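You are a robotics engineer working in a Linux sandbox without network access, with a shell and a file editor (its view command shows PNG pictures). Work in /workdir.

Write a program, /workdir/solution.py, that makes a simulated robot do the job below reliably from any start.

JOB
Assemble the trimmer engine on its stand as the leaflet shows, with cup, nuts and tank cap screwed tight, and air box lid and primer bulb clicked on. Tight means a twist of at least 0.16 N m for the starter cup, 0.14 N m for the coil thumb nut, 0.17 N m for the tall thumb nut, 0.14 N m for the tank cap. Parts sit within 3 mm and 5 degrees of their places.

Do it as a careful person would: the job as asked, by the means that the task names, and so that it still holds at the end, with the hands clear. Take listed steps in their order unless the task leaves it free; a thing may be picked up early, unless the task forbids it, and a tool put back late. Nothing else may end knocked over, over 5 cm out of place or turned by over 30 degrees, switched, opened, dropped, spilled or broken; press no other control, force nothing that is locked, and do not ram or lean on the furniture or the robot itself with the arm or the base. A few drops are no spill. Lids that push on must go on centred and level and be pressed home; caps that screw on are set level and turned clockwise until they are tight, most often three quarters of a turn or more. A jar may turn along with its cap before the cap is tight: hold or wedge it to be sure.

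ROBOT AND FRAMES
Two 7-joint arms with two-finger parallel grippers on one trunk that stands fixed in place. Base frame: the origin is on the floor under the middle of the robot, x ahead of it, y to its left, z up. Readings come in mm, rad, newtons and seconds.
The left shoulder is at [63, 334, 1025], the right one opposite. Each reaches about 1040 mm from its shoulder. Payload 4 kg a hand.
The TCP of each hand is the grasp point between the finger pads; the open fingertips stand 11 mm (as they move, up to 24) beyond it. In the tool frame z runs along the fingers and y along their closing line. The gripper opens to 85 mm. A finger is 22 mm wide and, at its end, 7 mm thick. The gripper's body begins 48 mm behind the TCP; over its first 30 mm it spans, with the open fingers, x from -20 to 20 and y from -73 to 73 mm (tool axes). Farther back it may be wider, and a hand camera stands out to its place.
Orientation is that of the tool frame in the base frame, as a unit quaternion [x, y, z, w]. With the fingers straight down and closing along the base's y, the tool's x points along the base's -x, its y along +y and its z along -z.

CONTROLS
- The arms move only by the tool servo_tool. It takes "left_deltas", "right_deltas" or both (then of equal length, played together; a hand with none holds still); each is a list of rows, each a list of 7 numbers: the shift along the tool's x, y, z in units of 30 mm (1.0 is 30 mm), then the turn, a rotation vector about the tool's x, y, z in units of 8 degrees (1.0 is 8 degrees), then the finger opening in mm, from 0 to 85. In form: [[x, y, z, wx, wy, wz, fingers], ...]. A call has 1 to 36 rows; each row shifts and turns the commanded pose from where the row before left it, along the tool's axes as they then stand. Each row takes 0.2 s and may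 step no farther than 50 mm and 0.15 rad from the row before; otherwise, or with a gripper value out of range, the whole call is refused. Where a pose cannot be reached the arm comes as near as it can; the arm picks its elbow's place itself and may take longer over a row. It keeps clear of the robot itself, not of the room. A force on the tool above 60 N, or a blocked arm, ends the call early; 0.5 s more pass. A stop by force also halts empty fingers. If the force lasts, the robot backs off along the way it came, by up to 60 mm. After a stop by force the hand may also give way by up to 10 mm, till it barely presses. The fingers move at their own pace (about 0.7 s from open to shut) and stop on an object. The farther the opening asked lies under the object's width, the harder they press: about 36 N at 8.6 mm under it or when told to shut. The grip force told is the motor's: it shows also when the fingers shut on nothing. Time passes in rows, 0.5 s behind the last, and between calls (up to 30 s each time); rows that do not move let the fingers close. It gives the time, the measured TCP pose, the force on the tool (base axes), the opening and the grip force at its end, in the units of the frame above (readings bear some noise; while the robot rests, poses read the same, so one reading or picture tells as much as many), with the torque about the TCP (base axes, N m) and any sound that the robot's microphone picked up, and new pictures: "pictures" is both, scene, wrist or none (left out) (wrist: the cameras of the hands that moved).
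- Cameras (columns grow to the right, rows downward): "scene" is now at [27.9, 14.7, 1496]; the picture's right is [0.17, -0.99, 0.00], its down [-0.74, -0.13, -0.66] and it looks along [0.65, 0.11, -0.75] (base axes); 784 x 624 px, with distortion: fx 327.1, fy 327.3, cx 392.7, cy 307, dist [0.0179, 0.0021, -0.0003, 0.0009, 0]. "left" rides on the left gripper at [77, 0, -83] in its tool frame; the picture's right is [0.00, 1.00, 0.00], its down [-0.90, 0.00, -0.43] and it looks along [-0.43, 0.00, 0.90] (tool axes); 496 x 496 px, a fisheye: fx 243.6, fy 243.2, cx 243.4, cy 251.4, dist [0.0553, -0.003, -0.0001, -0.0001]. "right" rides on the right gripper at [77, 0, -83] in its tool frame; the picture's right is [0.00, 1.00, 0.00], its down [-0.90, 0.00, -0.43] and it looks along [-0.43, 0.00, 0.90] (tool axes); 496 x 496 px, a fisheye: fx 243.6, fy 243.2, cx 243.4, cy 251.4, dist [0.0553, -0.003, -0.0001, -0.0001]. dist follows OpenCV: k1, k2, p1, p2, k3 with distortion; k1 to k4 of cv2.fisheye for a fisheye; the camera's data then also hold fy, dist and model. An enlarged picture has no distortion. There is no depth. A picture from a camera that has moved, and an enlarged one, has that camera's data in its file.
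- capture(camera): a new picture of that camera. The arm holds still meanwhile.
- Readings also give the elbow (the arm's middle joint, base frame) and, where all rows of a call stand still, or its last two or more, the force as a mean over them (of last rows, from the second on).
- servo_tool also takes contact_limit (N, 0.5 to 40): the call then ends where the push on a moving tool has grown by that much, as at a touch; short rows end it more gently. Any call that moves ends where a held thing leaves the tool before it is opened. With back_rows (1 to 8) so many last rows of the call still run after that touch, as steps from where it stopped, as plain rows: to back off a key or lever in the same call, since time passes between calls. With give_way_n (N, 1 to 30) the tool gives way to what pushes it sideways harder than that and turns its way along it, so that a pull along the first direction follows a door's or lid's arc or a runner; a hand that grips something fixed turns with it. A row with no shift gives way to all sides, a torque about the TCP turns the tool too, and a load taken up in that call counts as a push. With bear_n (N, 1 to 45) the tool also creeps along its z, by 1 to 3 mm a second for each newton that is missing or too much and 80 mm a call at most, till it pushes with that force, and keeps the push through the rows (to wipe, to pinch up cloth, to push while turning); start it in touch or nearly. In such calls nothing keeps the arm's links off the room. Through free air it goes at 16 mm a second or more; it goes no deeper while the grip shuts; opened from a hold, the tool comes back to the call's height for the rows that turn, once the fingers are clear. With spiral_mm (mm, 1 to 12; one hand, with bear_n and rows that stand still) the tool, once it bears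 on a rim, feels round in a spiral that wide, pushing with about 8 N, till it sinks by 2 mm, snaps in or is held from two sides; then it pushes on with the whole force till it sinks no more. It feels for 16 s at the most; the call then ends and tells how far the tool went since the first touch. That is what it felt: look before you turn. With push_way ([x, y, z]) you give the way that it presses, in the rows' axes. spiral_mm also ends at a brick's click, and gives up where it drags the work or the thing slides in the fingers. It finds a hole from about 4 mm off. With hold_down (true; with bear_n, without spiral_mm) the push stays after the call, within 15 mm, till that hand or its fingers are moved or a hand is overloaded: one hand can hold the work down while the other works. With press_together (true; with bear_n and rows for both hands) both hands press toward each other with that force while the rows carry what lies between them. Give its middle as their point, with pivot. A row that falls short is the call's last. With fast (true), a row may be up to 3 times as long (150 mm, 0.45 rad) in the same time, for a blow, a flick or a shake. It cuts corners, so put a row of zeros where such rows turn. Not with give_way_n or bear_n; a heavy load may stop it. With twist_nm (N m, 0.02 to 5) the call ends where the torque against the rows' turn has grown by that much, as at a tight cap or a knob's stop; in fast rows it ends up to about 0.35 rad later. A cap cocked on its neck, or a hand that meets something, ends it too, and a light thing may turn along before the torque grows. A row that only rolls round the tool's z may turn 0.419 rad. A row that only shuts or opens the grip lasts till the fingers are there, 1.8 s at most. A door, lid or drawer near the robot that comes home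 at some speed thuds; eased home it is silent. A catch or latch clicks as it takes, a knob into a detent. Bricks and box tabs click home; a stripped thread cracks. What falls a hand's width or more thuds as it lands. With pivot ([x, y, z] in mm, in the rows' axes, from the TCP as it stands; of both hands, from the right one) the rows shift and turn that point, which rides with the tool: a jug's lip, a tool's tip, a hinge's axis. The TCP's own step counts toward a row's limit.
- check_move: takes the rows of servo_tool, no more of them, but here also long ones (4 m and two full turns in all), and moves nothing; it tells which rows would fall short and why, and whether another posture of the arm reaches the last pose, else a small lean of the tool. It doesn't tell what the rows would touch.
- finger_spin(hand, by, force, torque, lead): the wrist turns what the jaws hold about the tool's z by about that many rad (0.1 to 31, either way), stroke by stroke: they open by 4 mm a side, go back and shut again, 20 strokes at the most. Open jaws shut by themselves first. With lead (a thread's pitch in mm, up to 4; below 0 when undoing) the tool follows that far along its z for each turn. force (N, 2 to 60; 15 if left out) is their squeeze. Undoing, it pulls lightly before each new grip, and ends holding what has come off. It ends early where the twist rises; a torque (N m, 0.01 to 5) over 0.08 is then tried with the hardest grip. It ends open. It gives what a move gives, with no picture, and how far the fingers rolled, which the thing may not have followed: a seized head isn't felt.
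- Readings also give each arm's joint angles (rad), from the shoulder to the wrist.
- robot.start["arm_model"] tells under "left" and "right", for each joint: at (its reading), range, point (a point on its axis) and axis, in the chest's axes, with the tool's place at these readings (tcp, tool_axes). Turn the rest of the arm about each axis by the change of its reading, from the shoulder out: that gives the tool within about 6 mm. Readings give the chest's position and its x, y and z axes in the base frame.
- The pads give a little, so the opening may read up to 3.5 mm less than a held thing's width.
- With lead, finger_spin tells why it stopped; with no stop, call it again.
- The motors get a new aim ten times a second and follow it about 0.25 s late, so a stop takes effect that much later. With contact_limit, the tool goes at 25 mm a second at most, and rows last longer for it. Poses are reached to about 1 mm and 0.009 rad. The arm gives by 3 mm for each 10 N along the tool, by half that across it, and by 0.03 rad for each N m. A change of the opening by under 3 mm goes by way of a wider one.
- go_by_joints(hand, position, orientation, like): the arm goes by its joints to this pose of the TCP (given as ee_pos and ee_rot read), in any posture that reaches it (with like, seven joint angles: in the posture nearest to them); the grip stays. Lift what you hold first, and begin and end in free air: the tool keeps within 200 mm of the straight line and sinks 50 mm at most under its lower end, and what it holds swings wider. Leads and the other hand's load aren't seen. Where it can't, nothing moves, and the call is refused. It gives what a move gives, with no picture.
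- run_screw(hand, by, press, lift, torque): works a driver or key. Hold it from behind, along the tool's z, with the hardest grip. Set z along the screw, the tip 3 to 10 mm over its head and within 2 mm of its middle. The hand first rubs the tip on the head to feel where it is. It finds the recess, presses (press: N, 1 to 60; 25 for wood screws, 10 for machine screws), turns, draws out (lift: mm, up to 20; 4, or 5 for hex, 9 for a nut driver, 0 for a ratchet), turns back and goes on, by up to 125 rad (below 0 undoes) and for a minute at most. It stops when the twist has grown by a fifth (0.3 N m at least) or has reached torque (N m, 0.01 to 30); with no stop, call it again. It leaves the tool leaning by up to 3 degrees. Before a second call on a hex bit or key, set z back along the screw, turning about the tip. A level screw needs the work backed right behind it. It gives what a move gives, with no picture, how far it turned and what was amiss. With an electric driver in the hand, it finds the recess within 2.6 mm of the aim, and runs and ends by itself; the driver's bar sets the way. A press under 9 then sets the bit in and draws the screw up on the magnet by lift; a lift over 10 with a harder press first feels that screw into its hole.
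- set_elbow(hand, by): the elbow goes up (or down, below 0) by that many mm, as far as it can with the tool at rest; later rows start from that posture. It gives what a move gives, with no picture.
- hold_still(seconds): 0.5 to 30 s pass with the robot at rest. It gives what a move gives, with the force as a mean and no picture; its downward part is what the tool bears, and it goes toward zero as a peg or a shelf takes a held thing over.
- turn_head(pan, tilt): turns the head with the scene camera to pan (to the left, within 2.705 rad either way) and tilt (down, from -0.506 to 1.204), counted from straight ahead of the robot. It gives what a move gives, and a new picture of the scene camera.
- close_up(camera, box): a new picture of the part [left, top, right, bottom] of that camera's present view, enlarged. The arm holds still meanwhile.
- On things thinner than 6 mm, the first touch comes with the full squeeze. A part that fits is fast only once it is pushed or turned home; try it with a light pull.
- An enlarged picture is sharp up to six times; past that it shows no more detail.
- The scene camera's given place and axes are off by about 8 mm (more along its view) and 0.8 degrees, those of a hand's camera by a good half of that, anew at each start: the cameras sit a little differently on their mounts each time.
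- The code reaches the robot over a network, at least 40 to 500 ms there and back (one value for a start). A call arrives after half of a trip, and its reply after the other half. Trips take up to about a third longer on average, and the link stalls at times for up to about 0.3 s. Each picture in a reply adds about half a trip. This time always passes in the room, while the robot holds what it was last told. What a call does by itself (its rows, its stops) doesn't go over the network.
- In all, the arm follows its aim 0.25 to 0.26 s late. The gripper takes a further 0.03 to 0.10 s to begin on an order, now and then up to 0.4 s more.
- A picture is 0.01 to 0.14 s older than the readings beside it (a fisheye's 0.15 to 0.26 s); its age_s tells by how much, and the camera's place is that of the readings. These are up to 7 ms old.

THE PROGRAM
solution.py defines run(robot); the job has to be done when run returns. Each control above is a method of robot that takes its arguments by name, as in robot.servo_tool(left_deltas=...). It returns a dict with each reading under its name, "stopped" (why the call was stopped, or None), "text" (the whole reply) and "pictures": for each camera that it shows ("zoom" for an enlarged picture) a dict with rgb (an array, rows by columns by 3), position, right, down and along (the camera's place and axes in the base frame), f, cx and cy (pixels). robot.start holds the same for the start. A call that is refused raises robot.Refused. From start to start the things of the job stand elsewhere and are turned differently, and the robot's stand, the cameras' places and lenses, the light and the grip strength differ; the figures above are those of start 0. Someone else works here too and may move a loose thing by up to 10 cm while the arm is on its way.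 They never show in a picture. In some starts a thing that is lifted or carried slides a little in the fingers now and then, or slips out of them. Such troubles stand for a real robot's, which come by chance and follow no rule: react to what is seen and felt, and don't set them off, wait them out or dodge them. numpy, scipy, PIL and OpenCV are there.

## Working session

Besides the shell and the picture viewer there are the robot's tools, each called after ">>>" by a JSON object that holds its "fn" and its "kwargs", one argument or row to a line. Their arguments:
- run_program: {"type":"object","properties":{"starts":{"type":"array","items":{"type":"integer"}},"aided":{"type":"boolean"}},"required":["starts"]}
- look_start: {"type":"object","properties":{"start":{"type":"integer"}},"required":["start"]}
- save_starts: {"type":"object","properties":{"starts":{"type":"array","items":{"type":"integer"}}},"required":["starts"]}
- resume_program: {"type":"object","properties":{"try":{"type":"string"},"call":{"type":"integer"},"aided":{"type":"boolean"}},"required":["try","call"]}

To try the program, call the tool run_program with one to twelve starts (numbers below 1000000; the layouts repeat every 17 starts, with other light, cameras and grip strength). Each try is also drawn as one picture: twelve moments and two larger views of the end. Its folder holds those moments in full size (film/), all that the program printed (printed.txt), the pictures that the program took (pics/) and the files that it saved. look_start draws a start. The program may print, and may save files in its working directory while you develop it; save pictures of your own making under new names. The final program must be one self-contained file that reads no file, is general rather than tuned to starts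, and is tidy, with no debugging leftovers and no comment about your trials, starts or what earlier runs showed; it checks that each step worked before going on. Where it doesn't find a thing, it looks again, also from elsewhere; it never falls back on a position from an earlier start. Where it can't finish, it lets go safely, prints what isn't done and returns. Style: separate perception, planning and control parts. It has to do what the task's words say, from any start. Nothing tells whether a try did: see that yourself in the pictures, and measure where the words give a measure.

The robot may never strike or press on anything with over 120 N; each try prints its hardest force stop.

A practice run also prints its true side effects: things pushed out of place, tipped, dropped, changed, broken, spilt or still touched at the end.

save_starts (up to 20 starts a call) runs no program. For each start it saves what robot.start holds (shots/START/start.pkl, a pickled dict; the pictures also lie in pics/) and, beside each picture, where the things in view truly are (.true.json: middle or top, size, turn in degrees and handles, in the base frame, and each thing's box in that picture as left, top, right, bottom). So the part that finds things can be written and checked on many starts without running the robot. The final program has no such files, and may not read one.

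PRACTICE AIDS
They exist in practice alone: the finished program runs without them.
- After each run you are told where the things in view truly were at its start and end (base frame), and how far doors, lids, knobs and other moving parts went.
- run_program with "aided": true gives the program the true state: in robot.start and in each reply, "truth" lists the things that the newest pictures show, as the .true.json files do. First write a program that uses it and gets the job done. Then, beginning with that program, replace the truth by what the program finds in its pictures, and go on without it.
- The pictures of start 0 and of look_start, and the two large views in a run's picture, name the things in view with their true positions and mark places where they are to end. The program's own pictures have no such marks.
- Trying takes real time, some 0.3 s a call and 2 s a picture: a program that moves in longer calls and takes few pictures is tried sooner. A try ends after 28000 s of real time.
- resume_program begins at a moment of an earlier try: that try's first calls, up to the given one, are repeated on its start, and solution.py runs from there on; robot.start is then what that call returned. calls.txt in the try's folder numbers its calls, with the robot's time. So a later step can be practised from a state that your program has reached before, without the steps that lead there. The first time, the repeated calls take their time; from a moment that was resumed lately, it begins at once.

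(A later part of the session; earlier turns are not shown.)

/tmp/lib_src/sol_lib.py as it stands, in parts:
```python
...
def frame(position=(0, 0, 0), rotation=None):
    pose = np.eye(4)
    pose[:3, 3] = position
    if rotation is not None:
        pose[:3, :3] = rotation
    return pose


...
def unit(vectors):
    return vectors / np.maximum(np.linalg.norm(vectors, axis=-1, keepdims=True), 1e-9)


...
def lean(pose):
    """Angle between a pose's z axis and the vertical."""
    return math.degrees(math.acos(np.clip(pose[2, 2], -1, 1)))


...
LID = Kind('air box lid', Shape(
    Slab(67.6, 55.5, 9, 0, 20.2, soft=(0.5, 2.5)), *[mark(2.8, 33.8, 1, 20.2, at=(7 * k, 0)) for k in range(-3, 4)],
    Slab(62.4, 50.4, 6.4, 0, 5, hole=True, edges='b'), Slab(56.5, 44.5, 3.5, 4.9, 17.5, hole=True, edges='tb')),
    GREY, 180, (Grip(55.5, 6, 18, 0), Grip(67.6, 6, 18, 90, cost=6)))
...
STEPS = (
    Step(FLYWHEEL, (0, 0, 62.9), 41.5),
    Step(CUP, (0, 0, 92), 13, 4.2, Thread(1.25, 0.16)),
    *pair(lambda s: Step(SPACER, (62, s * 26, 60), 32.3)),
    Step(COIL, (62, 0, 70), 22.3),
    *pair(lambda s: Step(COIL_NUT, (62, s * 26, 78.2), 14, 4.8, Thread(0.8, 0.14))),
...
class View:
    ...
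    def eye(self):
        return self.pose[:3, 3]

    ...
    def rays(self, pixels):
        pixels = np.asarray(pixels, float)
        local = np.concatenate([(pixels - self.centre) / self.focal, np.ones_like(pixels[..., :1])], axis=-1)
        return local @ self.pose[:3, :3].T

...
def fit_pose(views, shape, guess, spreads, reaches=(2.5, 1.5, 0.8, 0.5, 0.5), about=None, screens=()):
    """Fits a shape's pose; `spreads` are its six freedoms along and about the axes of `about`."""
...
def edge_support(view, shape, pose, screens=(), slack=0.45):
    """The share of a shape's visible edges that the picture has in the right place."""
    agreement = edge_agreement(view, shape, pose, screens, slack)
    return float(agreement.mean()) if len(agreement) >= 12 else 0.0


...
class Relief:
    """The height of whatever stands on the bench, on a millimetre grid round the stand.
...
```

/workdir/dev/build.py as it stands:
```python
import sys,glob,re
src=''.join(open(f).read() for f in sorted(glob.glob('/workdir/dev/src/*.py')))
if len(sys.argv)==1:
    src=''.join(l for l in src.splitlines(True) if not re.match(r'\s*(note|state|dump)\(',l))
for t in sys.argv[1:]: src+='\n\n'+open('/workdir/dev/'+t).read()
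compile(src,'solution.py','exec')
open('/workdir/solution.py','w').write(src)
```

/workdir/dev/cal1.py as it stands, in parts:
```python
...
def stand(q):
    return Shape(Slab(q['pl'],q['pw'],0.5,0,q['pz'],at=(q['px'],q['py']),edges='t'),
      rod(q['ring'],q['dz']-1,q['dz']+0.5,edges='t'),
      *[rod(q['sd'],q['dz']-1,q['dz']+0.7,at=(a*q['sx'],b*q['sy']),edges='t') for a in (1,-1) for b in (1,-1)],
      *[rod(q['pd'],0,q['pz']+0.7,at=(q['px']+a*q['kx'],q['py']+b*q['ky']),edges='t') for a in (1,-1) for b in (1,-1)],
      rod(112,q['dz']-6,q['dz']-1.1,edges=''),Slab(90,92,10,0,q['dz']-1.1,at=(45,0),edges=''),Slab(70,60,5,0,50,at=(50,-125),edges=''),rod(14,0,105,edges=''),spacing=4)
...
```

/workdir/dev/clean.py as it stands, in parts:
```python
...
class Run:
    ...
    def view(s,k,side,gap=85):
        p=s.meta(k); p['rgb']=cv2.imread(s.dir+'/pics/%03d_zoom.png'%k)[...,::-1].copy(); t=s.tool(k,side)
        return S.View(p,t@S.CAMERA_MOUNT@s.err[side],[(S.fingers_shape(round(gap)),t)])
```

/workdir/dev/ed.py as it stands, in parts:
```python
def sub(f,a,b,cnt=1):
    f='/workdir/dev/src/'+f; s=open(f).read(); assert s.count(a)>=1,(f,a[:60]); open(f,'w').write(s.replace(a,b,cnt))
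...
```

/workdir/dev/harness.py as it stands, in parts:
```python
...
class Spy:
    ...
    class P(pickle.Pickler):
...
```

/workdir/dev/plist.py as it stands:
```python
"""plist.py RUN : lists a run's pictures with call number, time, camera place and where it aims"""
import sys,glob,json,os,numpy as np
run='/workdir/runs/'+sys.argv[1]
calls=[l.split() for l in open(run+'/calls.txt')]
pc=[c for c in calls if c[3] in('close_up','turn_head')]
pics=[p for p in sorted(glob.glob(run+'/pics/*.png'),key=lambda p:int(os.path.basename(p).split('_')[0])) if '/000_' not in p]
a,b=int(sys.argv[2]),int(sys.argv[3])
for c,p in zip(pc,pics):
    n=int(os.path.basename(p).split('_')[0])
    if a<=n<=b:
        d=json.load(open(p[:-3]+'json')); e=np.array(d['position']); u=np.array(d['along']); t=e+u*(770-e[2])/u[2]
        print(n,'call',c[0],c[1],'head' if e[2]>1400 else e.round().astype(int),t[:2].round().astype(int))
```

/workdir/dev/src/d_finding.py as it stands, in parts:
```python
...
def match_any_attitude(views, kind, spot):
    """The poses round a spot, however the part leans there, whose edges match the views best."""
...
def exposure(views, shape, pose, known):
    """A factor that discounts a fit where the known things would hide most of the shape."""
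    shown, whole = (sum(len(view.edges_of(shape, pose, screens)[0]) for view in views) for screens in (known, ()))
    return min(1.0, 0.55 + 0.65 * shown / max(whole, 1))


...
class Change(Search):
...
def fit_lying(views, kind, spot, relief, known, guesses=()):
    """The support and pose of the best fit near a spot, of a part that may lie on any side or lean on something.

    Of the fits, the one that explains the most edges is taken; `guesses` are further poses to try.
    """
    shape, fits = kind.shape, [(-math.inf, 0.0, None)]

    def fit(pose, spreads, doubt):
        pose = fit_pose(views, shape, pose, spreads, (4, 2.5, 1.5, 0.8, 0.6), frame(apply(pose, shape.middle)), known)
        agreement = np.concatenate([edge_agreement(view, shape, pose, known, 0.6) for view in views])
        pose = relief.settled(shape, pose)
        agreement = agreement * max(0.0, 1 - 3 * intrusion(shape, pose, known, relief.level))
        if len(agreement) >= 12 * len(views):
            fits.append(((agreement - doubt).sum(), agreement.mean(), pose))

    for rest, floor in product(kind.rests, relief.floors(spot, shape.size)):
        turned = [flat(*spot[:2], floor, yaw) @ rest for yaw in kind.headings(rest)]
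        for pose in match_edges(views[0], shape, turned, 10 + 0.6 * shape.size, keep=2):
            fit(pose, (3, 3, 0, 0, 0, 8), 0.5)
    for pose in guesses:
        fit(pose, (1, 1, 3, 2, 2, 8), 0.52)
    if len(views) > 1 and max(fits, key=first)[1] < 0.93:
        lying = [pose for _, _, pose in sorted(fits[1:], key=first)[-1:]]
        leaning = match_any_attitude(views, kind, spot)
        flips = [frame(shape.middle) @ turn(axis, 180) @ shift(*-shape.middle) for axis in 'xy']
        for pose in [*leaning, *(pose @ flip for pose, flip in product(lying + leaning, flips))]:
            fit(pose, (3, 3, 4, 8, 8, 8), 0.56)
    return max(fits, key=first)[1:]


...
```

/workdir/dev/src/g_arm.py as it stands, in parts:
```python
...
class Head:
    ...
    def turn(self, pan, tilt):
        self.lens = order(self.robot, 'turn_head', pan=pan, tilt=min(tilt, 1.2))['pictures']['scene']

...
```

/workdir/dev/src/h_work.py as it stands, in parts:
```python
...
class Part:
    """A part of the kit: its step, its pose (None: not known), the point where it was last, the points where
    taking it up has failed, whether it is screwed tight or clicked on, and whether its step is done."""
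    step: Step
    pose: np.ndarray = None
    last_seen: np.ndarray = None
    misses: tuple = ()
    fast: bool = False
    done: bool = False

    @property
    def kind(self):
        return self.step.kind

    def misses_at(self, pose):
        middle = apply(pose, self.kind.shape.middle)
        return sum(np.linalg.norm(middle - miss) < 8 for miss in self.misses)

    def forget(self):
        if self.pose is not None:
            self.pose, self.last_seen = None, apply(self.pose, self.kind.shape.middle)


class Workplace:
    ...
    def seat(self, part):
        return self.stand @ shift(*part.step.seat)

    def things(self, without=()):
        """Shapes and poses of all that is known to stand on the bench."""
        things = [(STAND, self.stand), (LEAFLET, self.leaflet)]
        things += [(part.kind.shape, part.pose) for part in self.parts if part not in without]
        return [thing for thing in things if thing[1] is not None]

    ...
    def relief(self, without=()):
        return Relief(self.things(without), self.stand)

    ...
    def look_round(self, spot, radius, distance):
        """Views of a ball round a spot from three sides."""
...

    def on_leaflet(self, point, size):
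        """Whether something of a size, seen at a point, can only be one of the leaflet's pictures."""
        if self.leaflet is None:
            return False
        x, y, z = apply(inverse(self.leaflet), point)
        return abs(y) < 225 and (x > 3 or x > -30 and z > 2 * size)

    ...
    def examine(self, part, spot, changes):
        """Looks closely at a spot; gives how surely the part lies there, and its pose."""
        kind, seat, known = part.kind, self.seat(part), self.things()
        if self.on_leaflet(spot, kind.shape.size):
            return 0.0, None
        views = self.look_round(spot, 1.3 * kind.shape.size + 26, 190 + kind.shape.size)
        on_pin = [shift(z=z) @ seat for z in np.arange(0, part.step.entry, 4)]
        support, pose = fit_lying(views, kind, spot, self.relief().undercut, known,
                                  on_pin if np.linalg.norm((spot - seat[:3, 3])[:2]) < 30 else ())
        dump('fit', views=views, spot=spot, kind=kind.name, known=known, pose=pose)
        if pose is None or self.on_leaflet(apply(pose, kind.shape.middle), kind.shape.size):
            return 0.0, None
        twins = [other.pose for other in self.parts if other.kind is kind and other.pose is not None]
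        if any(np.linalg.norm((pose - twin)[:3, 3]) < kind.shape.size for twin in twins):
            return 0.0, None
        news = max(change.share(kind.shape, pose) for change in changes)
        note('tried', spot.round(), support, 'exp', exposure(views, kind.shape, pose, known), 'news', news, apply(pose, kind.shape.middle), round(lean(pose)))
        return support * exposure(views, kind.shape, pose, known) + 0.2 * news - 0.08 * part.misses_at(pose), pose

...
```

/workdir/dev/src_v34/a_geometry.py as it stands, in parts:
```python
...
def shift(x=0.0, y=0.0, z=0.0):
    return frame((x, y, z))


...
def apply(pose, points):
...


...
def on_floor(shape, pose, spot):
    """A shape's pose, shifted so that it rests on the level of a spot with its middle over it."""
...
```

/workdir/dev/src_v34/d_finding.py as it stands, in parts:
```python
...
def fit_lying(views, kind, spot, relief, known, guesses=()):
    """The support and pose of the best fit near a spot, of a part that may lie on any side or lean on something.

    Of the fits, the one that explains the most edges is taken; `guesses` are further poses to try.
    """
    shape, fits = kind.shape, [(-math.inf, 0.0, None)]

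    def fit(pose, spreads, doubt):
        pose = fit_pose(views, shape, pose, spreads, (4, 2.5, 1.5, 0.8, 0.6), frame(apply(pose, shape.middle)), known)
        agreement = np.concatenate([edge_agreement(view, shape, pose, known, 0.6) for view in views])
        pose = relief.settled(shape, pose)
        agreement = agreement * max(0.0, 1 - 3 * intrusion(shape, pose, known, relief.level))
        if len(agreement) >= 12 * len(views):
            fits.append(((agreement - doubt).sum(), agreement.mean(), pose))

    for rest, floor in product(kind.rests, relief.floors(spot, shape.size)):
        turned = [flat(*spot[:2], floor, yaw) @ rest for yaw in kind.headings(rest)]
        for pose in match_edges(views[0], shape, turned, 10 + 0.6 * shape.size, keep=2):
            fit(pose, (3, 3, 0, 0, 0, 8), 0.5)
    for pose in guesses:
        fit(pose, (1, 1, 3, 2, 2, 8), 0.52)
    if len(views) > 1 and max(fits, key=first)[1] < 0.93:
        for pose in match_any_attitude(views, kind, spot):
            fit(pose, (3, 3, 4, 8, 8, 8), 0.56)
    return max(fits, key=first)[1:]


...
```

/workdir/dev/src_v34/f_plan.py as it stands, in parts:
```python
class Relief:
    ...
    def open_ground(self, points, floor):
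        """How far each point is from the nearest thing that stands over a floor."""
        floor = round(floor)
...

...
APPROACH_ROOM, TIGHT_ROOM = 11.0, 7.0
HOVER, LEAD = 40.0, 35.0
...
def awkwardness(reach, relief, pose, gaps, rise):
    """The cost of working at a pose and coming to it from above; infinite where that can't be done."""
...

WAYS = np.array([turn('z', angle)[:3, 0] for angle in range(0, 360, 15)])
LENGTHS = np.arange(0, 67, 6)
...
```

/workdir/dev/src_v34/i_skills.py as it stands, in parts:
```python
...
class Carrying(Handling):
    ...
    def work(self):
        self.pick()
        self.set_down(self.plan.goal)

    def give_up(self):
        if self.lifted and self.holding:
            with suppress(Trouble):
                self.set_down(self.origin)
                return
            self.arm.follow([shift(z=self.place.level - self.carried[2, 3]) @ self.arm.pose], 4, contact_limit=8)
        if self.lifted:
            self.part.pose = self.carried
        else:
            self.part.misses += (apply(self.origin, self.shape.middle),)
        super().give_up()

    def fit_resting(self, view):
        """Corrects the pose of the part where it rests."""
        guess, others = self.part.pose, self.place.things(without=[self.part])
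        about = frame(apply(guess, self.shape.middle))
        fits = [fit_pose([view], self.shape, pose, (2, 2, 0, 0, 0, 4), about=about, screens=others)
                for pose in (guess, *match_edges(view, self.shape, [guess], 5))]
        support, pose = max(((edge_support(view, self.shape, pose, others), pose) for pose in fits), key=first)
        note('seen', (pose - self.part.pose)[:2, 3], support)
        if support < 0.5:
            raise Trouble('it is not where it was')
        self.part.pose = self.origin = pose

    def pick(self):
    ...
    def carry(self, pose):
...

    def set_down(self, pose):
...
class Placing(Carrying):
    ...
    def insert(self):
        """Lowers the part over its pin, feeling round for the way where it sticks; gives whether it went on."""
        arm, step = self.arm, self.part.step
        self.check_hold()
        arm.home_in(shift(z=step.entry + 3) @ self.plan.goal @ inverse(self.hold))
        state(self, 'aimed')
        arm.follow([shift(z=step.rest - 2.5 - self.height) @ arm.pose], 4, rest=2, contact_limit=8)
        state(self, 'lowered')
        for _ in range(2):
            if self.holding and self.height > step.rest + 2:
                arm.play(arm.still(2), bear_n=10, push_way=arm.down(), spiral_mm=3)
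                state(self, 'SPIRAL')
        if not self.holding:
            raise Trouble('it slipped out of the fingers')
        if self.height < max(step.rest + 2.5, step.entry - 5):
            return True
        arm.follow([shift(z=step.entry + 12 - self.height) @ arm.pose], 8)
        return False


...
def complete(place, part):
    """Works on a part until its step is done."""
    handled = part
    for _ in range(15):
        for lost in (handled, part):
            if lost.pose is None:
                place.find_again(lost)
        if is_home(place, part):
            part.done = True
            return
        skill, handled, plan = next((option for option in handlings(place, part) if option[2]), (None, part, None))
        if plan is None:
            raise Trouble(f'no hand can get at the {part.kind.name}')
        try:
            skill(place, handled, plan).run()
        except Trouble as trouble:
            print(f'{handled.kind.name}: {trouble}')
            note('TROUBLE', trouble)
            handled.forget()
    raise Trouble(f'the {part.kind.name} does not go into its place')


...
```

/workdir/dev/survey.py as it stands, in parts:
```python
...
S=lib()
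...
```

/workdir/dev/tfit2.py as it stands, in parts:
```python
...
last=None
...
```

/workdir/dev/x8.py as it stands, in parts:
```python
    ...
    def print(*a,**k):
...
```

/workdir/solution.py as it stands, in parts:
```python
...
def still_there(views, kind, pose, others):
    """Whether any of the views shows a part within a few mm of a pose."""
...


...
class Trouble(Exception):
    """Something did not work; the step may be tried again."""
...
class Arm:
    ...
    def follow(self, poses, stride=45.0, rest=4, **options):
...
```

```bash
cd /workdir/dev; grep -n -A8 "^def on_floor" src/a_geometry.py src/b_models.py; python3 - <<'E'
from ed import *
sub('i_skills.py','''    @property
    def holding(self):''','''    @property
    def centred(self):
        """Whether the held part is over its goal."""
        return np.linalg.norm((self.carried - self.plan.goal)[:2, 3]) < 4.5

    @property
    def holding(self):''')
sub('i_skills.py','''            if self.holding and self.height > step.rest + 2:
''','''            if self.holding and self.centred and self.height > step.rest + 2:
''')
sub('i_skills.py','''        if self.height < max(step.rest + 2.5, step.entry - 5):
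            return True
        arm.follow([shift(z=step.entry + 12 - self.height) @ arm.pose], 8)
        return False
''','''        if self.centred and self.height < max(step.rest + 2.5, step.entry - 5):
            return True
        arm.follow([shift(z=step.entry + 12 - self.height) @ arm.pose], 8)
        if not self.centred:
            raise Trouble('it strays from its pin')
        return False
''')
sub('i_skills.py','''                self.set_down(self.origin)
                return
''','''                self.set_down(self.refuge())
                return
''')
sub('i_skills.py','''    def fit_resting(self, view):''','''    def refuge(self):
        """Where to set the part down if it can't go to its goal: where it was, unless it lay over its seat."""
        place = self.place
        if not place.covers_seat(self.part, self.origin):
            return self.origin
        return plan_refuge(self.shape, self.carried, self.plan, place.places, place.relief(), self.arm.reach)

    def fit_resting(self, view):''')
sub('i_skills.py','''        self.pick()
        self.carry(shift(z=step.entry + 12) @ self.plan.goal)
''','''        self.pick()
        self.part.tried = True
        self.carry(shift(z=step.entry + 12) @ self.plan.goal)
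''')
sub('i_skills.py','''    for _ in range(15):
''','''    for _ in range(20):
''')
sub('i_skills.py','''            part.done = True
            return
        skill''','''            part.done = True
            return
        for upset in place.upset_by(part):
            complete(place, upset)
        skill''')
sub('f_plan.py','''WAYS = np.array(''','''def plan_refuge(shape, pose, plan, places, relief, reach):
    """The pose, at a near and open place on the bench, in which a hand can set a part down as it has it."""
    def cost(goal):
        room = relief.open_ground(apply(goal, [shape.middle]), relief.level)[0]
        return (awkwardness(reach, relief, goal @ plan.grasp, (plan.grip.width, plan.grip.width + TIGHT_ROOM), HOVER)
                + np.linalg.norm((goal - pose)[:2, 3]) / 40 + max(0, shape.size + 25 - room))

    return min((on_floor(shape, pose, place) for place in places), key=cost)


WAYS = np.array(''')
sub('h_work.py','''    """A part of the kit: its step, its pose (None: not known), the point where it was last, the points where
    taking it up has failed, whether it is screwed tight or clicked on, and whether its step is done."""''','''    """A part of the kit: its step, its pose (None: not known), the point where it was last, the points where
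    taking it up has failed, whether it was brought toward its seat since the parts under it were last checked,
    whether it is screwed tight or clicked on, and whether its step is done."""''')
sub('h_work.py','''    fast: bool = False
''','''    tried: bool = False
    fast: bool = False
''')
sub('h_work.py','''    def things(self, without=()):''','''    def covers_seat(self, part, pose):
        """Whether a part at a pose lies over its seat, however askew."""
        shape = part.kind.shape
        return np.linalg.norm((apply(pose, shape.middle) - apply(self.seat(part), shape.middle))[:2]) < shape.size

    def things(self, without=()):''')
sub('h_work.py','''    def on_leaflet(self, point, size):''','''    def look_closely(self, kind, spot):
        return self.look_round(spot, 1.3 * kind.shape.size + 26, 190 + kind.shape.size)

    def upset_by(self, part):
        """After a failed try with a part, looks at the unfastened parts of the step before.
        Gives those that are off their seats; they count as not done."""
        if not part.tried or self.covers_seat(part, part.pose):
            return []
        part.tried, upset, kind = False, [], self.parts[self.parts.index(part) - 1].kind
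        for other in self.parts:
            if other.kind is kind and other.done and not other.fast:
                views = self.look_closely(kind, apply(other.pose, kind.shape.middle))
                if not still_there(views, kind, other.pose, self.things(without=[other])):
                    other.done = False
                    other.forget()
                    upset.append(other)
        return upset

    def on_leaflet(self, point, size):''')
sub('h_work.py','''        views = self.look_round(spot, 1.3 * kind.shape.size + 26, 190 + kind.shape.size)
        on_pin''','''        views = self.look_closely(kind, spot)
        on_pin''')
E
python3 build.py; awk 'length>120' ../solution.py; python3 unused.py; wc -l /tmp/fit_*.txt; paste /tmp/fit_old.txt /tmp/fit_new.txt | awk 'NF==16 && ($5!=$13 || $6!=$14 || $7!=$15)'
```

```text
src/a_geometry.py:261:def on_floor(shape, pose, spot):
src/a_geometry.py-262-    """A shape's pose, shifted so that it rests on the level of a spot with its middle over it."""
src/a_geometry.py-263-    return frame(np.subtract(spot, (*apply(pose, shape.middle)[:2], apply(pose, shape.skin)[:, 2].min()))) @ pose
unused global-ish ['numpy', '_']
spots {'known'}
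undefined []
  60 /tmp/fit_new.txt
  71 /tmp/fit_old.txt
 131 total
030_start34 0164 coil_spacer 90 1 89 0.88 1	030_start34 0164 coil_spacer 90 1 89 0.89 2
030_start34 0477 air_box_lid 156 1 157 0.89 7	030_start34 0477 air_box_lid 156 1 158 0.71 7
030_start34 0510 air_box_lid 160 1 160 0.88 6	030_start34 0510 air_box_lid 160 1 160 0.87 7
```

```bash
cd /workdir/dev; grep -n -A8 "^def exposure" src/*.py; sleep 420; wc -l /tmp/fit_*.txt; pgrep -f tfit2; paste /tmp/fit_old.txt /tmp/fit_new.txt | awk 'NF==16 && ($5!=$13 || $6!=$14 || $7!=$15 || $13>3)'; tail -1 /tmp/fit_new.txt
```

```text
src/d_finding.py:122:def exposure(views, shape, pose, known):
src/d_finding.py-123-    """A factor that discounts a fit where the known things would hide most of the shape."""
src/d_finding.py-124-    shown, whole = (sum(len(view.edges_of(shape, pose, screens)[0]) for view in views) for screens in (known, ()))
src/d_finding.py-125-    return min(1.0, 0.55 + 0.65 * shown / max(whole, 1))
src/d_finding.py-126-
src/d_finding.py-127-
src/d_finding.py-128-class Search:
src/d_finding.py-129-    """Looks for parts on the bench in one view."""
src/d_finding.py-130-
  147 /tmp/fit_new.txt
  179 /tmp/fit_old.txt
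  326 total
3803
3805
3806
3807
030_start32 0866 fan_cover 73 122 90 0.26 13	030_start32 0866 fan_cover 73 122 90 0.26 14
030_start34 0164 coil_spacer 90 1 89 0.88 1	030_start34 0164 coil_spacer 90 1 89 0.89 2
030_start34 0477 air_box_lid 156 1 157 0.89 7	030_start34 0477 air_box_lid 156 1 158 0.71 7
030_start34 0510 air_box_lid 160 1 160 0.88 6	030_start34 0510 air_box_lid 160 1 160 0.87 7
030_start34 0529 air_box_lid 160 1 160 0.90 5	030_start34 0529 air_box_lid 160 1 160 0.89 6
030_start34 0563 air_box_lid 161 1 162 0.94 5	030_start34 0563 air_box_lid 161 1 162 0.93 6
030_start35 0071 flywheel 18 0 18 0.83 2	030_start35 0071 flywheel 18 1 18 0.84 3
030_start35 0315 coil_spacer 180 19 0 0.10 2	030_start35 0315 coil_spacer 180 24 77 0.18 2
030_start35 0336 coil_spacer 180 15 90 0.15 2	030_start35 0336 coil_spacer 180 14 86 0.19 2
030_start36 0439 tank_mount 87 1 90 0.87 3	030_start36 0439 tank_mount 87 1 91 0.86 6
031_start38 0072 flywheel 0 1 0 0.85 2	031_start38 0072 flywheel 0 1 0 0.84 3
031_start38 0252 coil_spacer 90 1 91 0.96 2	031_start38 0252 coil_spacer 90 1 89 0.96 3
031_start38 0430 coil_thumb_nut 75 1 73 0.95 4	031_start38 0430 coil_thumb_nut 75 1 76 0.89 5
031_start39 0254 coil_spacer 90 1 91 0.94 2	031_start39 0254 coil_spacer 90 1 89 0.94 3
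031_start39 0935 air_box_lid 90 1 90 0.92 7
```

```bash
cd /workdir/dev; pkill -f tfit2.py; cp src_v34/d_finding.py src/d_finding.py; python3 - <<'E'
from ed import *
sub('d_finding.py','''        for pose in match_any_attitude(views, kind, spot):
            fit(pose, (3, 3, 4, 8, 8, 8), 0.56)
''','''        lying = [pose for _, _, pose in sorted(fits[1:], key=first)[-1:]]
        leaning = match_any_attitude(views, kind, spot)
        flips = [frame(shape.middle) @ turn(axis, 180) @ shift(*-shape.middle) for axis in 'xy']
        for pose in [*leaning, *(pose @ flip for pose, flip in product(lying + leaning, flips))]:
            fit(pose, (3, 3, 4, 8, 8, 8), 0.56)
''')
sub('h_work.py','''                views = self.look_closely(kind, apply(other.pose, kind.shape.middle))
                if not still_there(views, kind, other.pose, self.things(without=[other])):
''','''                pose, known = other.pose, self.things(without=[other])
                views = self.look_closely(kind, apply(pose, kind.shape.middle))
                if exposure(views, kind.shape, pose, known) > 0.8 and not still_there(views, kind, pose, known):
''')
E
cat > t.py <<'E'
from clean import *
r=Run('035_start59')
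known=[(S.STAND,r.stand)]+[(s.kind.shape,r.stand@S.shift(*s.seat)) for s in S.STEPS[:9]]
sh=S.LID.shape; seat=r.stand@S.shift(*S.STEPS[9].seat); rel=S.Relief(known,r.stand)
for ids,spot in (((517,519,521),S.apply(seat,sh.middle)),((523,525,527),(770,-20,830)),((1194,1196,1198),(702,-252,750)),((1194,1196,1198),(712,-247,748)),((1208,1210,1212),(706,-250,748))):
    vs=[r.view(k,'right') for k in ids]
    # spot = where the middles of the pictures meet
    A=0;b=0
    for v in vs:
        u=S.unit(v.rays(v.size/2)); P=np.eye(3)-np.outer(u,u); A=A+P; b=b+P@v.eye
    spot=np.linalg.solve(A,b)
    s,p=S.fit_lying(vs,S.LID,np.array(spot,float),rel.undercut,known); print(spot,round(s,2),S.apply(p,sh.middle),round(S.lean(p)),p[:3,2])
E
for s in src_v34 src; do SRC=$s python3 t.py > /tmp/$s.txt & done; wait; cat /tmp/src_v34.txt /tmp/src.txt
```

```text
[769.01 -13.76 843.81] 0.0 [767.54 -12.   757.55] 0 [0. 0. 1.]
[742.57 -15.55 890.54] 0.45 [769.94 -17.11 814.25] 0 [0. 0. 1.]
[ 732.94 -249.24  791.37] 0.96 [ 695.56 -241.19  773.85] 90 [-0.98  0.22  0.  ]
[ 732.94 -249.24  791.37] 0.96 [ 695.56 -241.19  773.85] 90 [-0.98  0.22  0.  ]
[ 732.84 -249.1   791.91] 0.97 [ 695.84 -241.43  774.41] 90 [-0.98  0.21  0.  ]
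[769.01 -13.76 843.81] 0.71 [772.93 -19.48 814.82] 29 [-0.33  0.35  0.88]
[742.57 -15.55 890.54] 0.45 [769.94 -17.11 814.25] 0 [0. 0. 1.]
[ 732.94 -249.24  791.37] 0.96 [ 695.56 -241.19  773.85] 90 [-0.98  0.22  0.  ]
[ 732.94 -249.24  791.37] 0.96 [ 695.56 -241.19  773.85] 90 [-0.98  0.22  0.  ]
[ 732.84 -249.1   791.91] 0.97 [ 695.84 -241.43  774.41] 90 [-0.98  0.21  0.  ]
```

```bash
cd /workdir/runs/035_start59; cat printed.txt | cut -c1-200; sed -n 1120,1156p calls.txt | tr '\n' ';'; python3 /workdir/dev/plist.py 035_start59 1214 1300
```

```text
starter cup: tightened to 0.26 N m or more
ignition coil: it is not where it was
coil thumb nut: tightened to 0.22 N m or more
coil thumb nut: tightened to 0.22 N m or more
air box lid: it sits oddly in the fingers
air box lid: it is not where it was
air box lid: it is not where it was
air box lid: it is not where it was
air box lid: it is not where it was
air box lid: it is not where it was
Stopped: the air box lid does not go into its place
Not done: air box lid, tank mount, tank mount, fuel tank, tank cap, fan cover, pull starter, tall thumb nut, tall thumb nut
1120 3242.1 s servo_tool;1121 3242.4 s close_up;1122 3245.5 s servo_tool;1123 3245.8 s close_up;1124 3249.2 s servo_tool;1125 3249.5 s close_up;1126 3258.0 s servo_tool;1127 3258.3 s close_up;1128 3261.1 s servo_tool;1129 3266.1 s servo_tool;1130 3266.4 s close_up;1131 3266.9 s close_up;1132 3267.3 s close_up;1133 3273.5 s servo_tool;1134 3274.0 s close_up;1135 3277.0 s servo_tool;1136 3277.3 s close_up;1137 3280.7 s servo_tool;1138 3281.0 s close_up;1139 3290.2 s servo_tool;1140 3290.5 s close_up;1141 3293.3 s servo_tool;1142 3298.1 s servo_tool;1143 3298.4 s close_up;1144 3298.9 s close_up;1145 3299.4 s close_up;1146 3305.6 s servo_tool;1147 3305.9 s close_up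;1148 3309.0 s servo_tool;1149 3309.3 s close_up;1150 3312.8 s servo_tool;1151 3313.1 s close_up;1152 3322.3 s servo_tool;1153 3327.5 s servo_tool;1154 3331.3 s servo_tool;1155 3334.0 s servo_tool;1156 3338.9 s servo_tool;1214 call 1140 3290.5 [ 785 -271  912] [ 681 -226]
1217 call 1143 3298.4 head [708 112]
1218 call 1144 3298.9 head [708 112]
1219 call 1145 3299.4 head [708 112]
1221 call 1147 3305.9 [ 743 -244  980] [ 705 -249]
1223 call 1149 3309.3 [ 690 -349  954] [ 656 -353]
1225 call 1151 3313.1 [ 667 -161  953] [ 632 -165]
```

```bash
cd /workdir/dev; cat > t.py <<'E'
from clean import *
r=Run('035_start59')
known=[(S.STAND,r.stand)]+[(s.kind.shape,r.stand@S.shift(*s.seat)) for s in S.STEPS[:9]]
sh=S.LID.shape; seat=r.stand@S.shift(*S.STEPS[9].seat); rel=S.Relief(known,r.stand)
for ids,spot in (((517,519,521),S.apply(seat,sh.middle)),((1194,1196,1198),(720,-250,748)),((1194,1196,1198),(735,-255,748)),((1208,1210,1212),(728,-252,748)),((1208,1210,1212),(742,-255,748))):
    vs=[r.view(k,'right') for k in ids]
    s,p=S.fit_lying(vs,S.LID,np.array(spot,float),rel.undercut,known); print(spot,round(s,2),S.apply(p,sh.middle),round(S.lean(p)),p[:3,2])
    if ids[0]>1000:
        for gap in (63,75):
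            v=r.view(1200,'right',gap); q=S.fit_pose([v],sh,p,(2,2,0,0,0,4),about=S.frame(S.apply(p,sh.middle))); print('    ',S.edge_support(v,sh,q,known),(q-p)[:3,3])
E
for s in src_v34 src; do SRC=$s python3 t.py > /tmp/$s.txt & done; wait; cat /tmp/src_v34.txt /tmp/src.txt
```

```text
[762.47 -16.21 799.29] 0.46 [769.48 -17.96 814.25] 0 [0. 0. 1.]
(720, -250, 748) 0.78 [ 696.24 -240.65  775.25] 91 [ 0.98 -0.21 -0.01]
     0.33177077770233154 [ 0.8  -0.88  0.  ]
     0.33177077770233154 [ 0.8  -0.88  0.  ]
(735, -255, 748) 0.78 [ 696.24 -240.65  775.23] 91 [ 0.98 -0.21 -0.01]
     0.3299883306026459 [ 0.79 -0.86  0.  ]
     0.3299883306026459 [ 0.79 -0.86  0.  ]
(728, -252, 748) 0.95 [ 695.88 -241.61  773.74] 90 [-0.98  0.21  0.  ]
     0.8476302623748779 [-1. -0.  0.]
     0.8476302623748779 [-1. -0.  0.]
(742, -255, 748) 0.3 [ 716.03 -244.39  773.74] 90 [-0.98  0.21  0.  ]
     0.20091255009174347 [-0.93  0.31  0.  ]
     0.20091255009174347 [-0.93  0.31  0.  ]
[762.47 -16.21 799.29] 0.71 [772.93 -19.48 814.82] 29 [-0.33  0.35  0.88]
(720, -250, 748) 0.95 [ 695.74 -241.26  775.33] 90 [-0.98  0.21  0.  ]
     0.7815411686897278 [ 0.06 -0.33  0.  ]
     0.7815411686897278 [ 0.06 -0.33  0.  ]
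(735, -255, 748) 0.96 [ 695.74 -241.24  775.26] 90 [-0.98  0.21  0.  ]
     0.7745420336723328 [ 0.   -0.38  0.  ]
     0.7745420336723328 [ 0.   -0.38  0.  ]
(728, -252, 748) 0.95 [ 695.88 -241.61  773.74] 90 [-0.98  0.21  0.  ]
     0.8476302623748779 [-1. -0.  0.]
     0.8476302623748779 [-1. -0.  0.]
(742, -255, 748) 0.58 [ 695.4  -241.23  770.59] 90 [-0.98  0.22 -0.01]
     0.4778558015823364 [-0.91 -0.16  0.  ]
     0.4778558015823364 [-0.91 -0.16  0.  ]
```

```bash
cd /workdir/dev && python3 build.py && awk 'length>120' ../solution.py | wc -l; python3 unused.py; grep -nE "note\(|dump\(|open\(|state\(" ../solution.py | head; wc -l ../solution.py; ls /workdir /workdir/dev /workdir/dev/src
```

```text
0
unused global-ish ['numpy', '_']
spots {'known'}
undefined []
2524 ../solution.py
/workdir:
dev
pics
runs
shots
solution.py
start0

/workdir/dev:
base.py
build.py
cal1.py
cal2.py
cal3.py
cal4.py
cal5_cam.pkl
cal5_mix.pkl
cal5_tool.pkl
cal_a.pkl
cal_all.pkl
clean.py
data0.py
dn.py
dn.sh
ed.py
fake.py
fitparts.py
fits.py
fitstand.py
geo.py
harness.py
layouts.pkl
lg.py
m.png
m1.png
m2.png
mont.py
mz.py
nt.sh
offline.py
outcomes.py
pics.py
plist.py
replay.py
sh.py
showfit.py
slips.py
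solution_032.py
solution_034.py
solution_prev.py
src
src_v24
src_v27
src_v30
src_v31
src_v32
src_v34
survey.py
t.py
t2.py
t3.py
t4.py
t5.py
t6.py
t7.py
t8.py
tchg.py
tfind.py
tfit.py
tfit2.py
tlook.py
tpath.py
tplan.py
tright.py
tsim.py
unused.py
x1.py
x10.py
x2.py
x3.py
x4.py
x7.py
x8.py
x9.py
x_survey.py

/workdir/dev/src:
a_geometry.py
b_models.py
c_view.py
d_finding.py
e_reach.py
f_plan.py
g_arm.py
h_work.py
i_skills.py
```

```bash
cd /workdir/dev && diff -r src_v34 src; cat x8.py; cat harness.py
```

```text
diff -r src_v34/d_finding.py src/d_finding.py
273c273,276
<         for pose in match_any_attitude(views, kind, spot):
---
>         lying = [pose for _, _, pose in sorted(fits[1:], key=first)[-1:]]
>         leaning = match_any_attitude(views, kind, spot)
>         flips = [frame(shape.middle) @ turn(axis, 180) @ shift(*-shape.middle) for axis in 'xy']
>         for pose in [*leaning, *(pose @ flip for pose, flip in product(lying + leaning, flips))]:
diff -r src_v34/f_plan.py src/f_plan.py
343a344,353
> def plan_refuge(shape, pose, plan, places, relief, reach):
>     """The pose, at a near and open place on the bench, in which a hand can set a part down as it has it."""
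>     def cost(goal):
>         room = relief.open_ground(apply(goal, [shape.middle]), relief.level)[0]
>         return (awkwardness(reach, relief, goal @ plan.grasp, (plan.grip.width, plan.grip.width + TIGHT_ROOM), HOVER)
>                 + np.linalg.norm((goal - pose)[:2, 3]) / 40 + max(0, shape.size + 25 - room))
> 
>     return min((on_floor(shape, pose, place) for place in places), key=cost)
> 
> 
diff -r src_v34/g_arm.py src/g_arm.py
79c79
<         self.lens_offset = frame((self.pose @ CAMERA_MOUNT)[:3, 3] - self.lens['position'])
---
>         self.sightings = [(camera_pose(self.lens), self.pose)]
160a161,168
>     def pose_by(self, picture):
>         """The hand's pose by that of its camera, which is given more finely than the readings. The steady offsets
>         between the two, one in the base's axes and one in the camera's, are fitted to all pictures so far."""
>         axes = np.vstack([np.c_[np.eye(3), camera[:3, :3]] for camera, _ in self.sightings])
>         misses = np.concatenate([(hand @ CAMERA_MOUNT - camera)[:3, 3] for camera, hand in self.sightings])
>         offsets = np.linalg.solve(axes.T @ axes + 0.02 * np.eye(6), axes.T @ misses)
>         return frame(offsets[:3]) @ camera_pose(picture) @ frame(offsets[3:]) @ inverse(CAMERA_MOUNT)
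> 
165c173,174
<         self.pose = self.lens_offset @ camera_pose(picture) @ inverse(CAMERA_MOUNT)
---
>         self.sightings.append((camera_pose(picture), self.pose))
>         self.pose = self.pose_by(picture)
diff -r src_v34/h_work.py src/h_work.py
10c10,11
<     taking it up has failed, whether it is screwed tight or clicked on, and whether its step is done."""
---
>     taking it up has failed, whether it was brought toward its seat since the parts under it were last checked,
>     whether it is screwed tight or clicked on, and whether its step is done."""
14a16
>     tried: bool = False
48a51,55
>     def covers_seat(self, part, pose):
>         """Whether a part at a pose lies over its seat, however askew."""
>         shape = part.kind.shape
>         return np.linalg.norm((apply(pose, shape.middle) - apply(self.seat(part), shape.middle))[:2]) < shape.size
> 
151a159,160
>                 for view in views:
>                     view.pose = arm.pose_by(view.picture) @ arm.mount
194a204,222
>     def look_closely(self, kind, spot):
>         return self.look_round(spot, 1.3 * kind.shape.size + 26, 190 + kind.shape.size)
> 
>     def upset_by(self, part):
>         """After a failed try with a part, looks at the unfastened parts of the step before.
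>         Gives those that are off their seats; they count as not done."""
>         if not part.tried or self.covers_seat(part, part.pose):
>             return []
>         part.tried, upset, kind = False, [], self.parts[self.parts.index(part) - 1].kind
>         for other in self.parts:
>             if other.kind is kind and other.done and not other.fast:
>                 pose, known = other.pose, self.things(without=[other])
>                 views = self.look_closely(kind, apply(pose, kind.shape.middle))
>                 if exposure(views, kind.shape, pose, known) > 0.8 and not still_there(views, kind, pose, known):
>                     other.done = False
>                     other.forget()
>                     upset.append(other)
>         return upset
> 
231c259
<         views = self.look_round(spot, 1.3 * kind.shape.size + 26, 190 + kind.shape.size)
---
>         views = self.look_closely(kind, spot)
diff -r src_v34/i_skills.py src/i_skills.py
26a27,31
>     def centred(self):
>         """Whether the held part is over its goal."""
>         return np.linalg.norm((self.carried - self.plan.goal)[:2, 3]) < 4.5
> 
>     @property
132c137
<                 self.set_down(self.origin)
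---
>                 self.set_down(self.refuge())
140a146,152
>     def refuge(self):
>         """Where to set the part down if it can't go to its goal: where it was, unless it lay over its seat."""
>         place = self.place
>         if not place.covers_seat(self.part, self.origin):
>             return self.origin
>         return plan_refuge(self.shape, self.carried, self.plan, place.places, place.relief(), self.arm.reach)
> 
240a253
>         self.part.tried = True
260c273
<             if self.holding and self.height > step.rest + 2:
---
>             if self.holding and self.centred and self.height > step.rest + 2:
265c278
<         if self.height < max(step.rest + 2.5, step.entry - 5):
---
>         if self.centred and self.height < max(step.rest + 2.5, step.entry - 5):
267a281,282
>         if not self.centred:
>             raise Trouble('it strays from its pin')
392c407
<     for _ in range(15):
---
>     for _ in range(20):
398a414,415
>         for upset in place.upset_by(part):
>             complete(place, upset)
import os,re,resource
FULL=()
_start=int(re.findall(r'start(\d+)',os.getcwd()+' start0')[0]); _rng=np.random.default_rng(_start)
if _start not in FULL:
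    _armed=[False]; _crashes=[]
    _carry=Carrying.carry
    def _dropping_carry(self,pose):
        if not (_armed[0] and isinstance(self,Placing)): return _carry(self,pose)
        _armed[0]=False; arm=self.arm; pl=self.place; load=apply(self.hold,self.shape.cloud); rel=pl.relief()
        line=carrying_line(arm.reach,rel,arm.pose,pose@inverse(self.hold),load,pl.places)
        path=plan_path(arm.reach,rel,line,np.vstack([HAND_BODY.cloud,fingers_shape(round(arm.gap)).cloud,load]))
        n=min(len(path),int(_rng.integers(6,13)) if _rng.random()<0.65 else int(len(path)*(0.3+0.7*_rng.random()))); rows=arm.rows(path[:n+3],48)
        for r in rows[-3:]: r[6]=min(85.,self.width+14)
        arm.play(rows)
        note('DROP',self.part.kind.name,'%d/%d'%(n,len(path)),(path[min(n,len(path)-1)]@self.hold)[:3,3].round())
        arm.play(arm.still(4))
        raise Trouble('dropped')
    Carrying.carry=_dropping_carry
    def _skip(self): self.part.fast=True; self.part.pose=self.plan.goal
    Screwing.work=Pressing.work=_skip
    _find=Workplace.find_again
    def _logged_find(self,part):
        t0=_time.time(); note('FIND',part.kind.name); _find(self,part)
        note('FOUND',apply(part.pose,part.kind.shape.middle).round(),round(lean(part.pose)),'%.0fs'%(_time.time()-t0))
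    Workplace.find_again=_logged_find
    NEEDS={1:[0],4:[2,3],5:[4],6:[4],9:[8],12:[10,11],13:[12],15:[14],16:[15],17:[15]}
    def _now(place): return max(a.reply['time_s'] for a in place.arms.values())
    def assemble(place):
        place.get_ready(); ok={}
        for k,part in enumerate(place.parts):
            ok[k]=False
            if _now(place)>2300: break
            if not all(ok[j] for j in NEEDS.get(k,[])): continue
            _armed[0]=True; t0=_now(place); _limit[0]=t0+600
            try: _complete(place,part); ok[k]=True
            except Exception as e:
                note('GAVE UP',part.kind.name,e if isinstance(e,(Trouble,TimeoutError)) else traceback.format_exc())
                if not isinstance(e,(Trouble,TimeoutError)):
                    _crashes.append(1)
                    if len(_crashes)>1: return
                for arm in place.arms.values():
                    arm.set_opening(arm.gap+10); arm.follow([shift(z=50)@arm.pose])
            _limit[0]=1e9
            note('RESULT',k,part.kind.name,ok[k],round(_now(place)-t0),'s','rss',resource.getrusage(0).ru_maxrss//1024); part.done=True
            print(k,'ok' if ok[k] else 'FAILED',end='; ')
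            with suppress(Trouble): place.remember(place.survey())
    _limit=[1e9]; _lr=Workplace.look_round
    def _limited(self,*a):
        if _now(self)>_limit[0]: raise TimeoutError('too long')
        return _lr(self,*a)
    Workplace.look_round=_limited
    _print=print
    def print(*a,**k):
        if k or 'Not done' in str(a[0]): _print(*a,**k)


# ---- dev harness ----
import pickle, copyreg, traceback, time as _time
np.set_printoptions(suppress=True, precision=2, linewidth=200)
def fmt(a):
    if isinstance(a,(float,np.floating)): return '%.2f'%a
    if isinstance(a,np.ndarray): return '['+' '.join('%.2f'%v if abs(v)<1 else '%.1f'%v for v in a.ravel())+']'
    return str(a)
def note(*a):
    line='%d: '%Spy.count+' '.join(fmt(x) for x in a)
    open('notes.txt','a').write(line+'\n')
class Spy:
    count=0; robot=None; pics=0; truth=None
    def __getattr__(self,name):
        if name.startswith('__'): raise AttributeError(name)
        f=getattr(Spy.robot,name)
        if not callable(f) or isinstance(f,type): return f
        def call(**k):
            r=f(**k); Spy.count+=1
            if r.get('truth'): Spy.truth=r['truth']
            brief={a:(('%d rows'%len(b)) if a.endswith('deltas') else b) for a,b in k.items() if a not in('pictures',)}
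            open('calls.log','a').write('#%d %s %s\n%s\n'%(Spy.count,name,brief,r.get('text','')))
            return r
        return call
def _ids():
    g=globals(); d={id(v):k for k,v in g.items() if (isinstance(v,type) and v.__module__==Spy.__module__) or isinstance(v,(Kind,Shape))}
    d.update({id(s):'STEPS[%d]'%i for i,s in enumerate(STEPS)}); d.update({id(s.kind.shape):'STEPS[%d].kind.shape'%i for i,s in enumerate(STEPS)}); return d
def save_state(name,obj):
    ids=_ids()
    class P(pickle.Pickler):
        def persistent_id(self,o): return 'Spy()' if isinstance(o,Spy) else None
        def reducer_override(self,o):
            if id(o) in ids: return (eval,('__import__("builtins")._G.get(%r) or eval(%r,__import__("builtins")._G)'%(ids[id(o)],ids[id(o)]),))
            return NotImplemented
    with open(f'state_{name}.pkl','wb') as f: P(f).dump((Spy.count,obj))
    note('== state',name,'call',Spy.count)
def load_state(run,name):
    import glob,builtins
    builtins._G=globals()
    d=glob.glob(f'/workdir/runs/{run}')[0]
    class U(pickle.Unpickler):
        def persistent_load(self,p): return Spy()
    Spy.count,obj=U(open(f'{d}/state_{name}.pkl','rb')).load(); return obj
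_look=Arm.look
def _logged_look(self,target,radius):
    v=_look(self,target,radius)
    pickle.dump(dict(rgb=v.rgb,f=v.focal,cx=v.centre[0],cy=v.centre[1],pose=v.pose,tool=self.pose,gap=self.gap),open('v%03d.pkl'%Spy.count,'wb'))
    return v
Arm.look=_logged_look
def tail(arm):
    t=arm.reply['text'].split('head pan, tilt')[-1].split('\n',1)
    return t[1][:200].replace('the commanded pose now lies on the row','').replace('\n',' | ') if len(t)>1 else ''
def state(h,name):
    note(name,'at',untwist(inverse(h.plan.goal)@h.carried),'F',h.arm.force,'M',np.array(h.arm.reply[h.arm.side+'_moment'],float),h.arm.gap,tail(h.arm))
_names={id(v):k for k,v in list(globals().items()) if isinstance(v,Shape)}
_names.update({id(s.kind.shape):s.kind.name for s in STEPS})
def _pack(v):
    return dict(rgb=v.rgb,f=v.focal,cx=v.centre[0],cy=v.centre[1],pose=v.pose,screens=[(round(2*(sh.slabs[0].pose[1,3]-3.5)),p) for sh,p in v.screens])
def _truth():
    t=Spy.truth
    return t.get('things',t) if isinstance(t,dict) else t
def dump(tag,views,known,**k):
    t=_truth()
    if t and 'kind' in k:
        key=k['kind'].split()[-1]
        note('   truth',[(np.round(x['centre']).astype(int).tolist(),x.get('tilt')) for x in t if x['name'].split()[-1]==key and (key!='nut' or x['name']==k['kind'])])
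    pickle.dump(dict(views=[_pack(v) for v in views],known=[(_names[id(s)],p) for s,p in known],truth=t,**k),open('%s%04d.pkl'%(tag,Spy.count),'wb'))
_likely=likely_spots
def likely_spots(views,kind,relief,known,fixtures):
    t0=_time.time(); r=_likely(views,kind,relief,known,fixtures)
    note('spots',np.round(r),'%.0fs'%(_time.time()-t0)); dump('wide',views,known,kind=kind.name); return r
_complete=complete
def complete(place,part):
    try:
        _complete(place,part); return True
    except Exception:
        note('CRASH',traceback.format_exc())
        for arm in place.arms.values():
            arm.set_opening(arm.gap+10); arm.follow([shift(z=50)@arm.pose])
    part.done=True
    return True
def resume(robot,run,name):
    Spy.robot=robot
    place=load_state(run,name)
    for arm in place.arms.values(): arm.read(robot.start)
    return place
_run=run
def run(robot):
    Spy.robot=robot
    _run(Spy())
```

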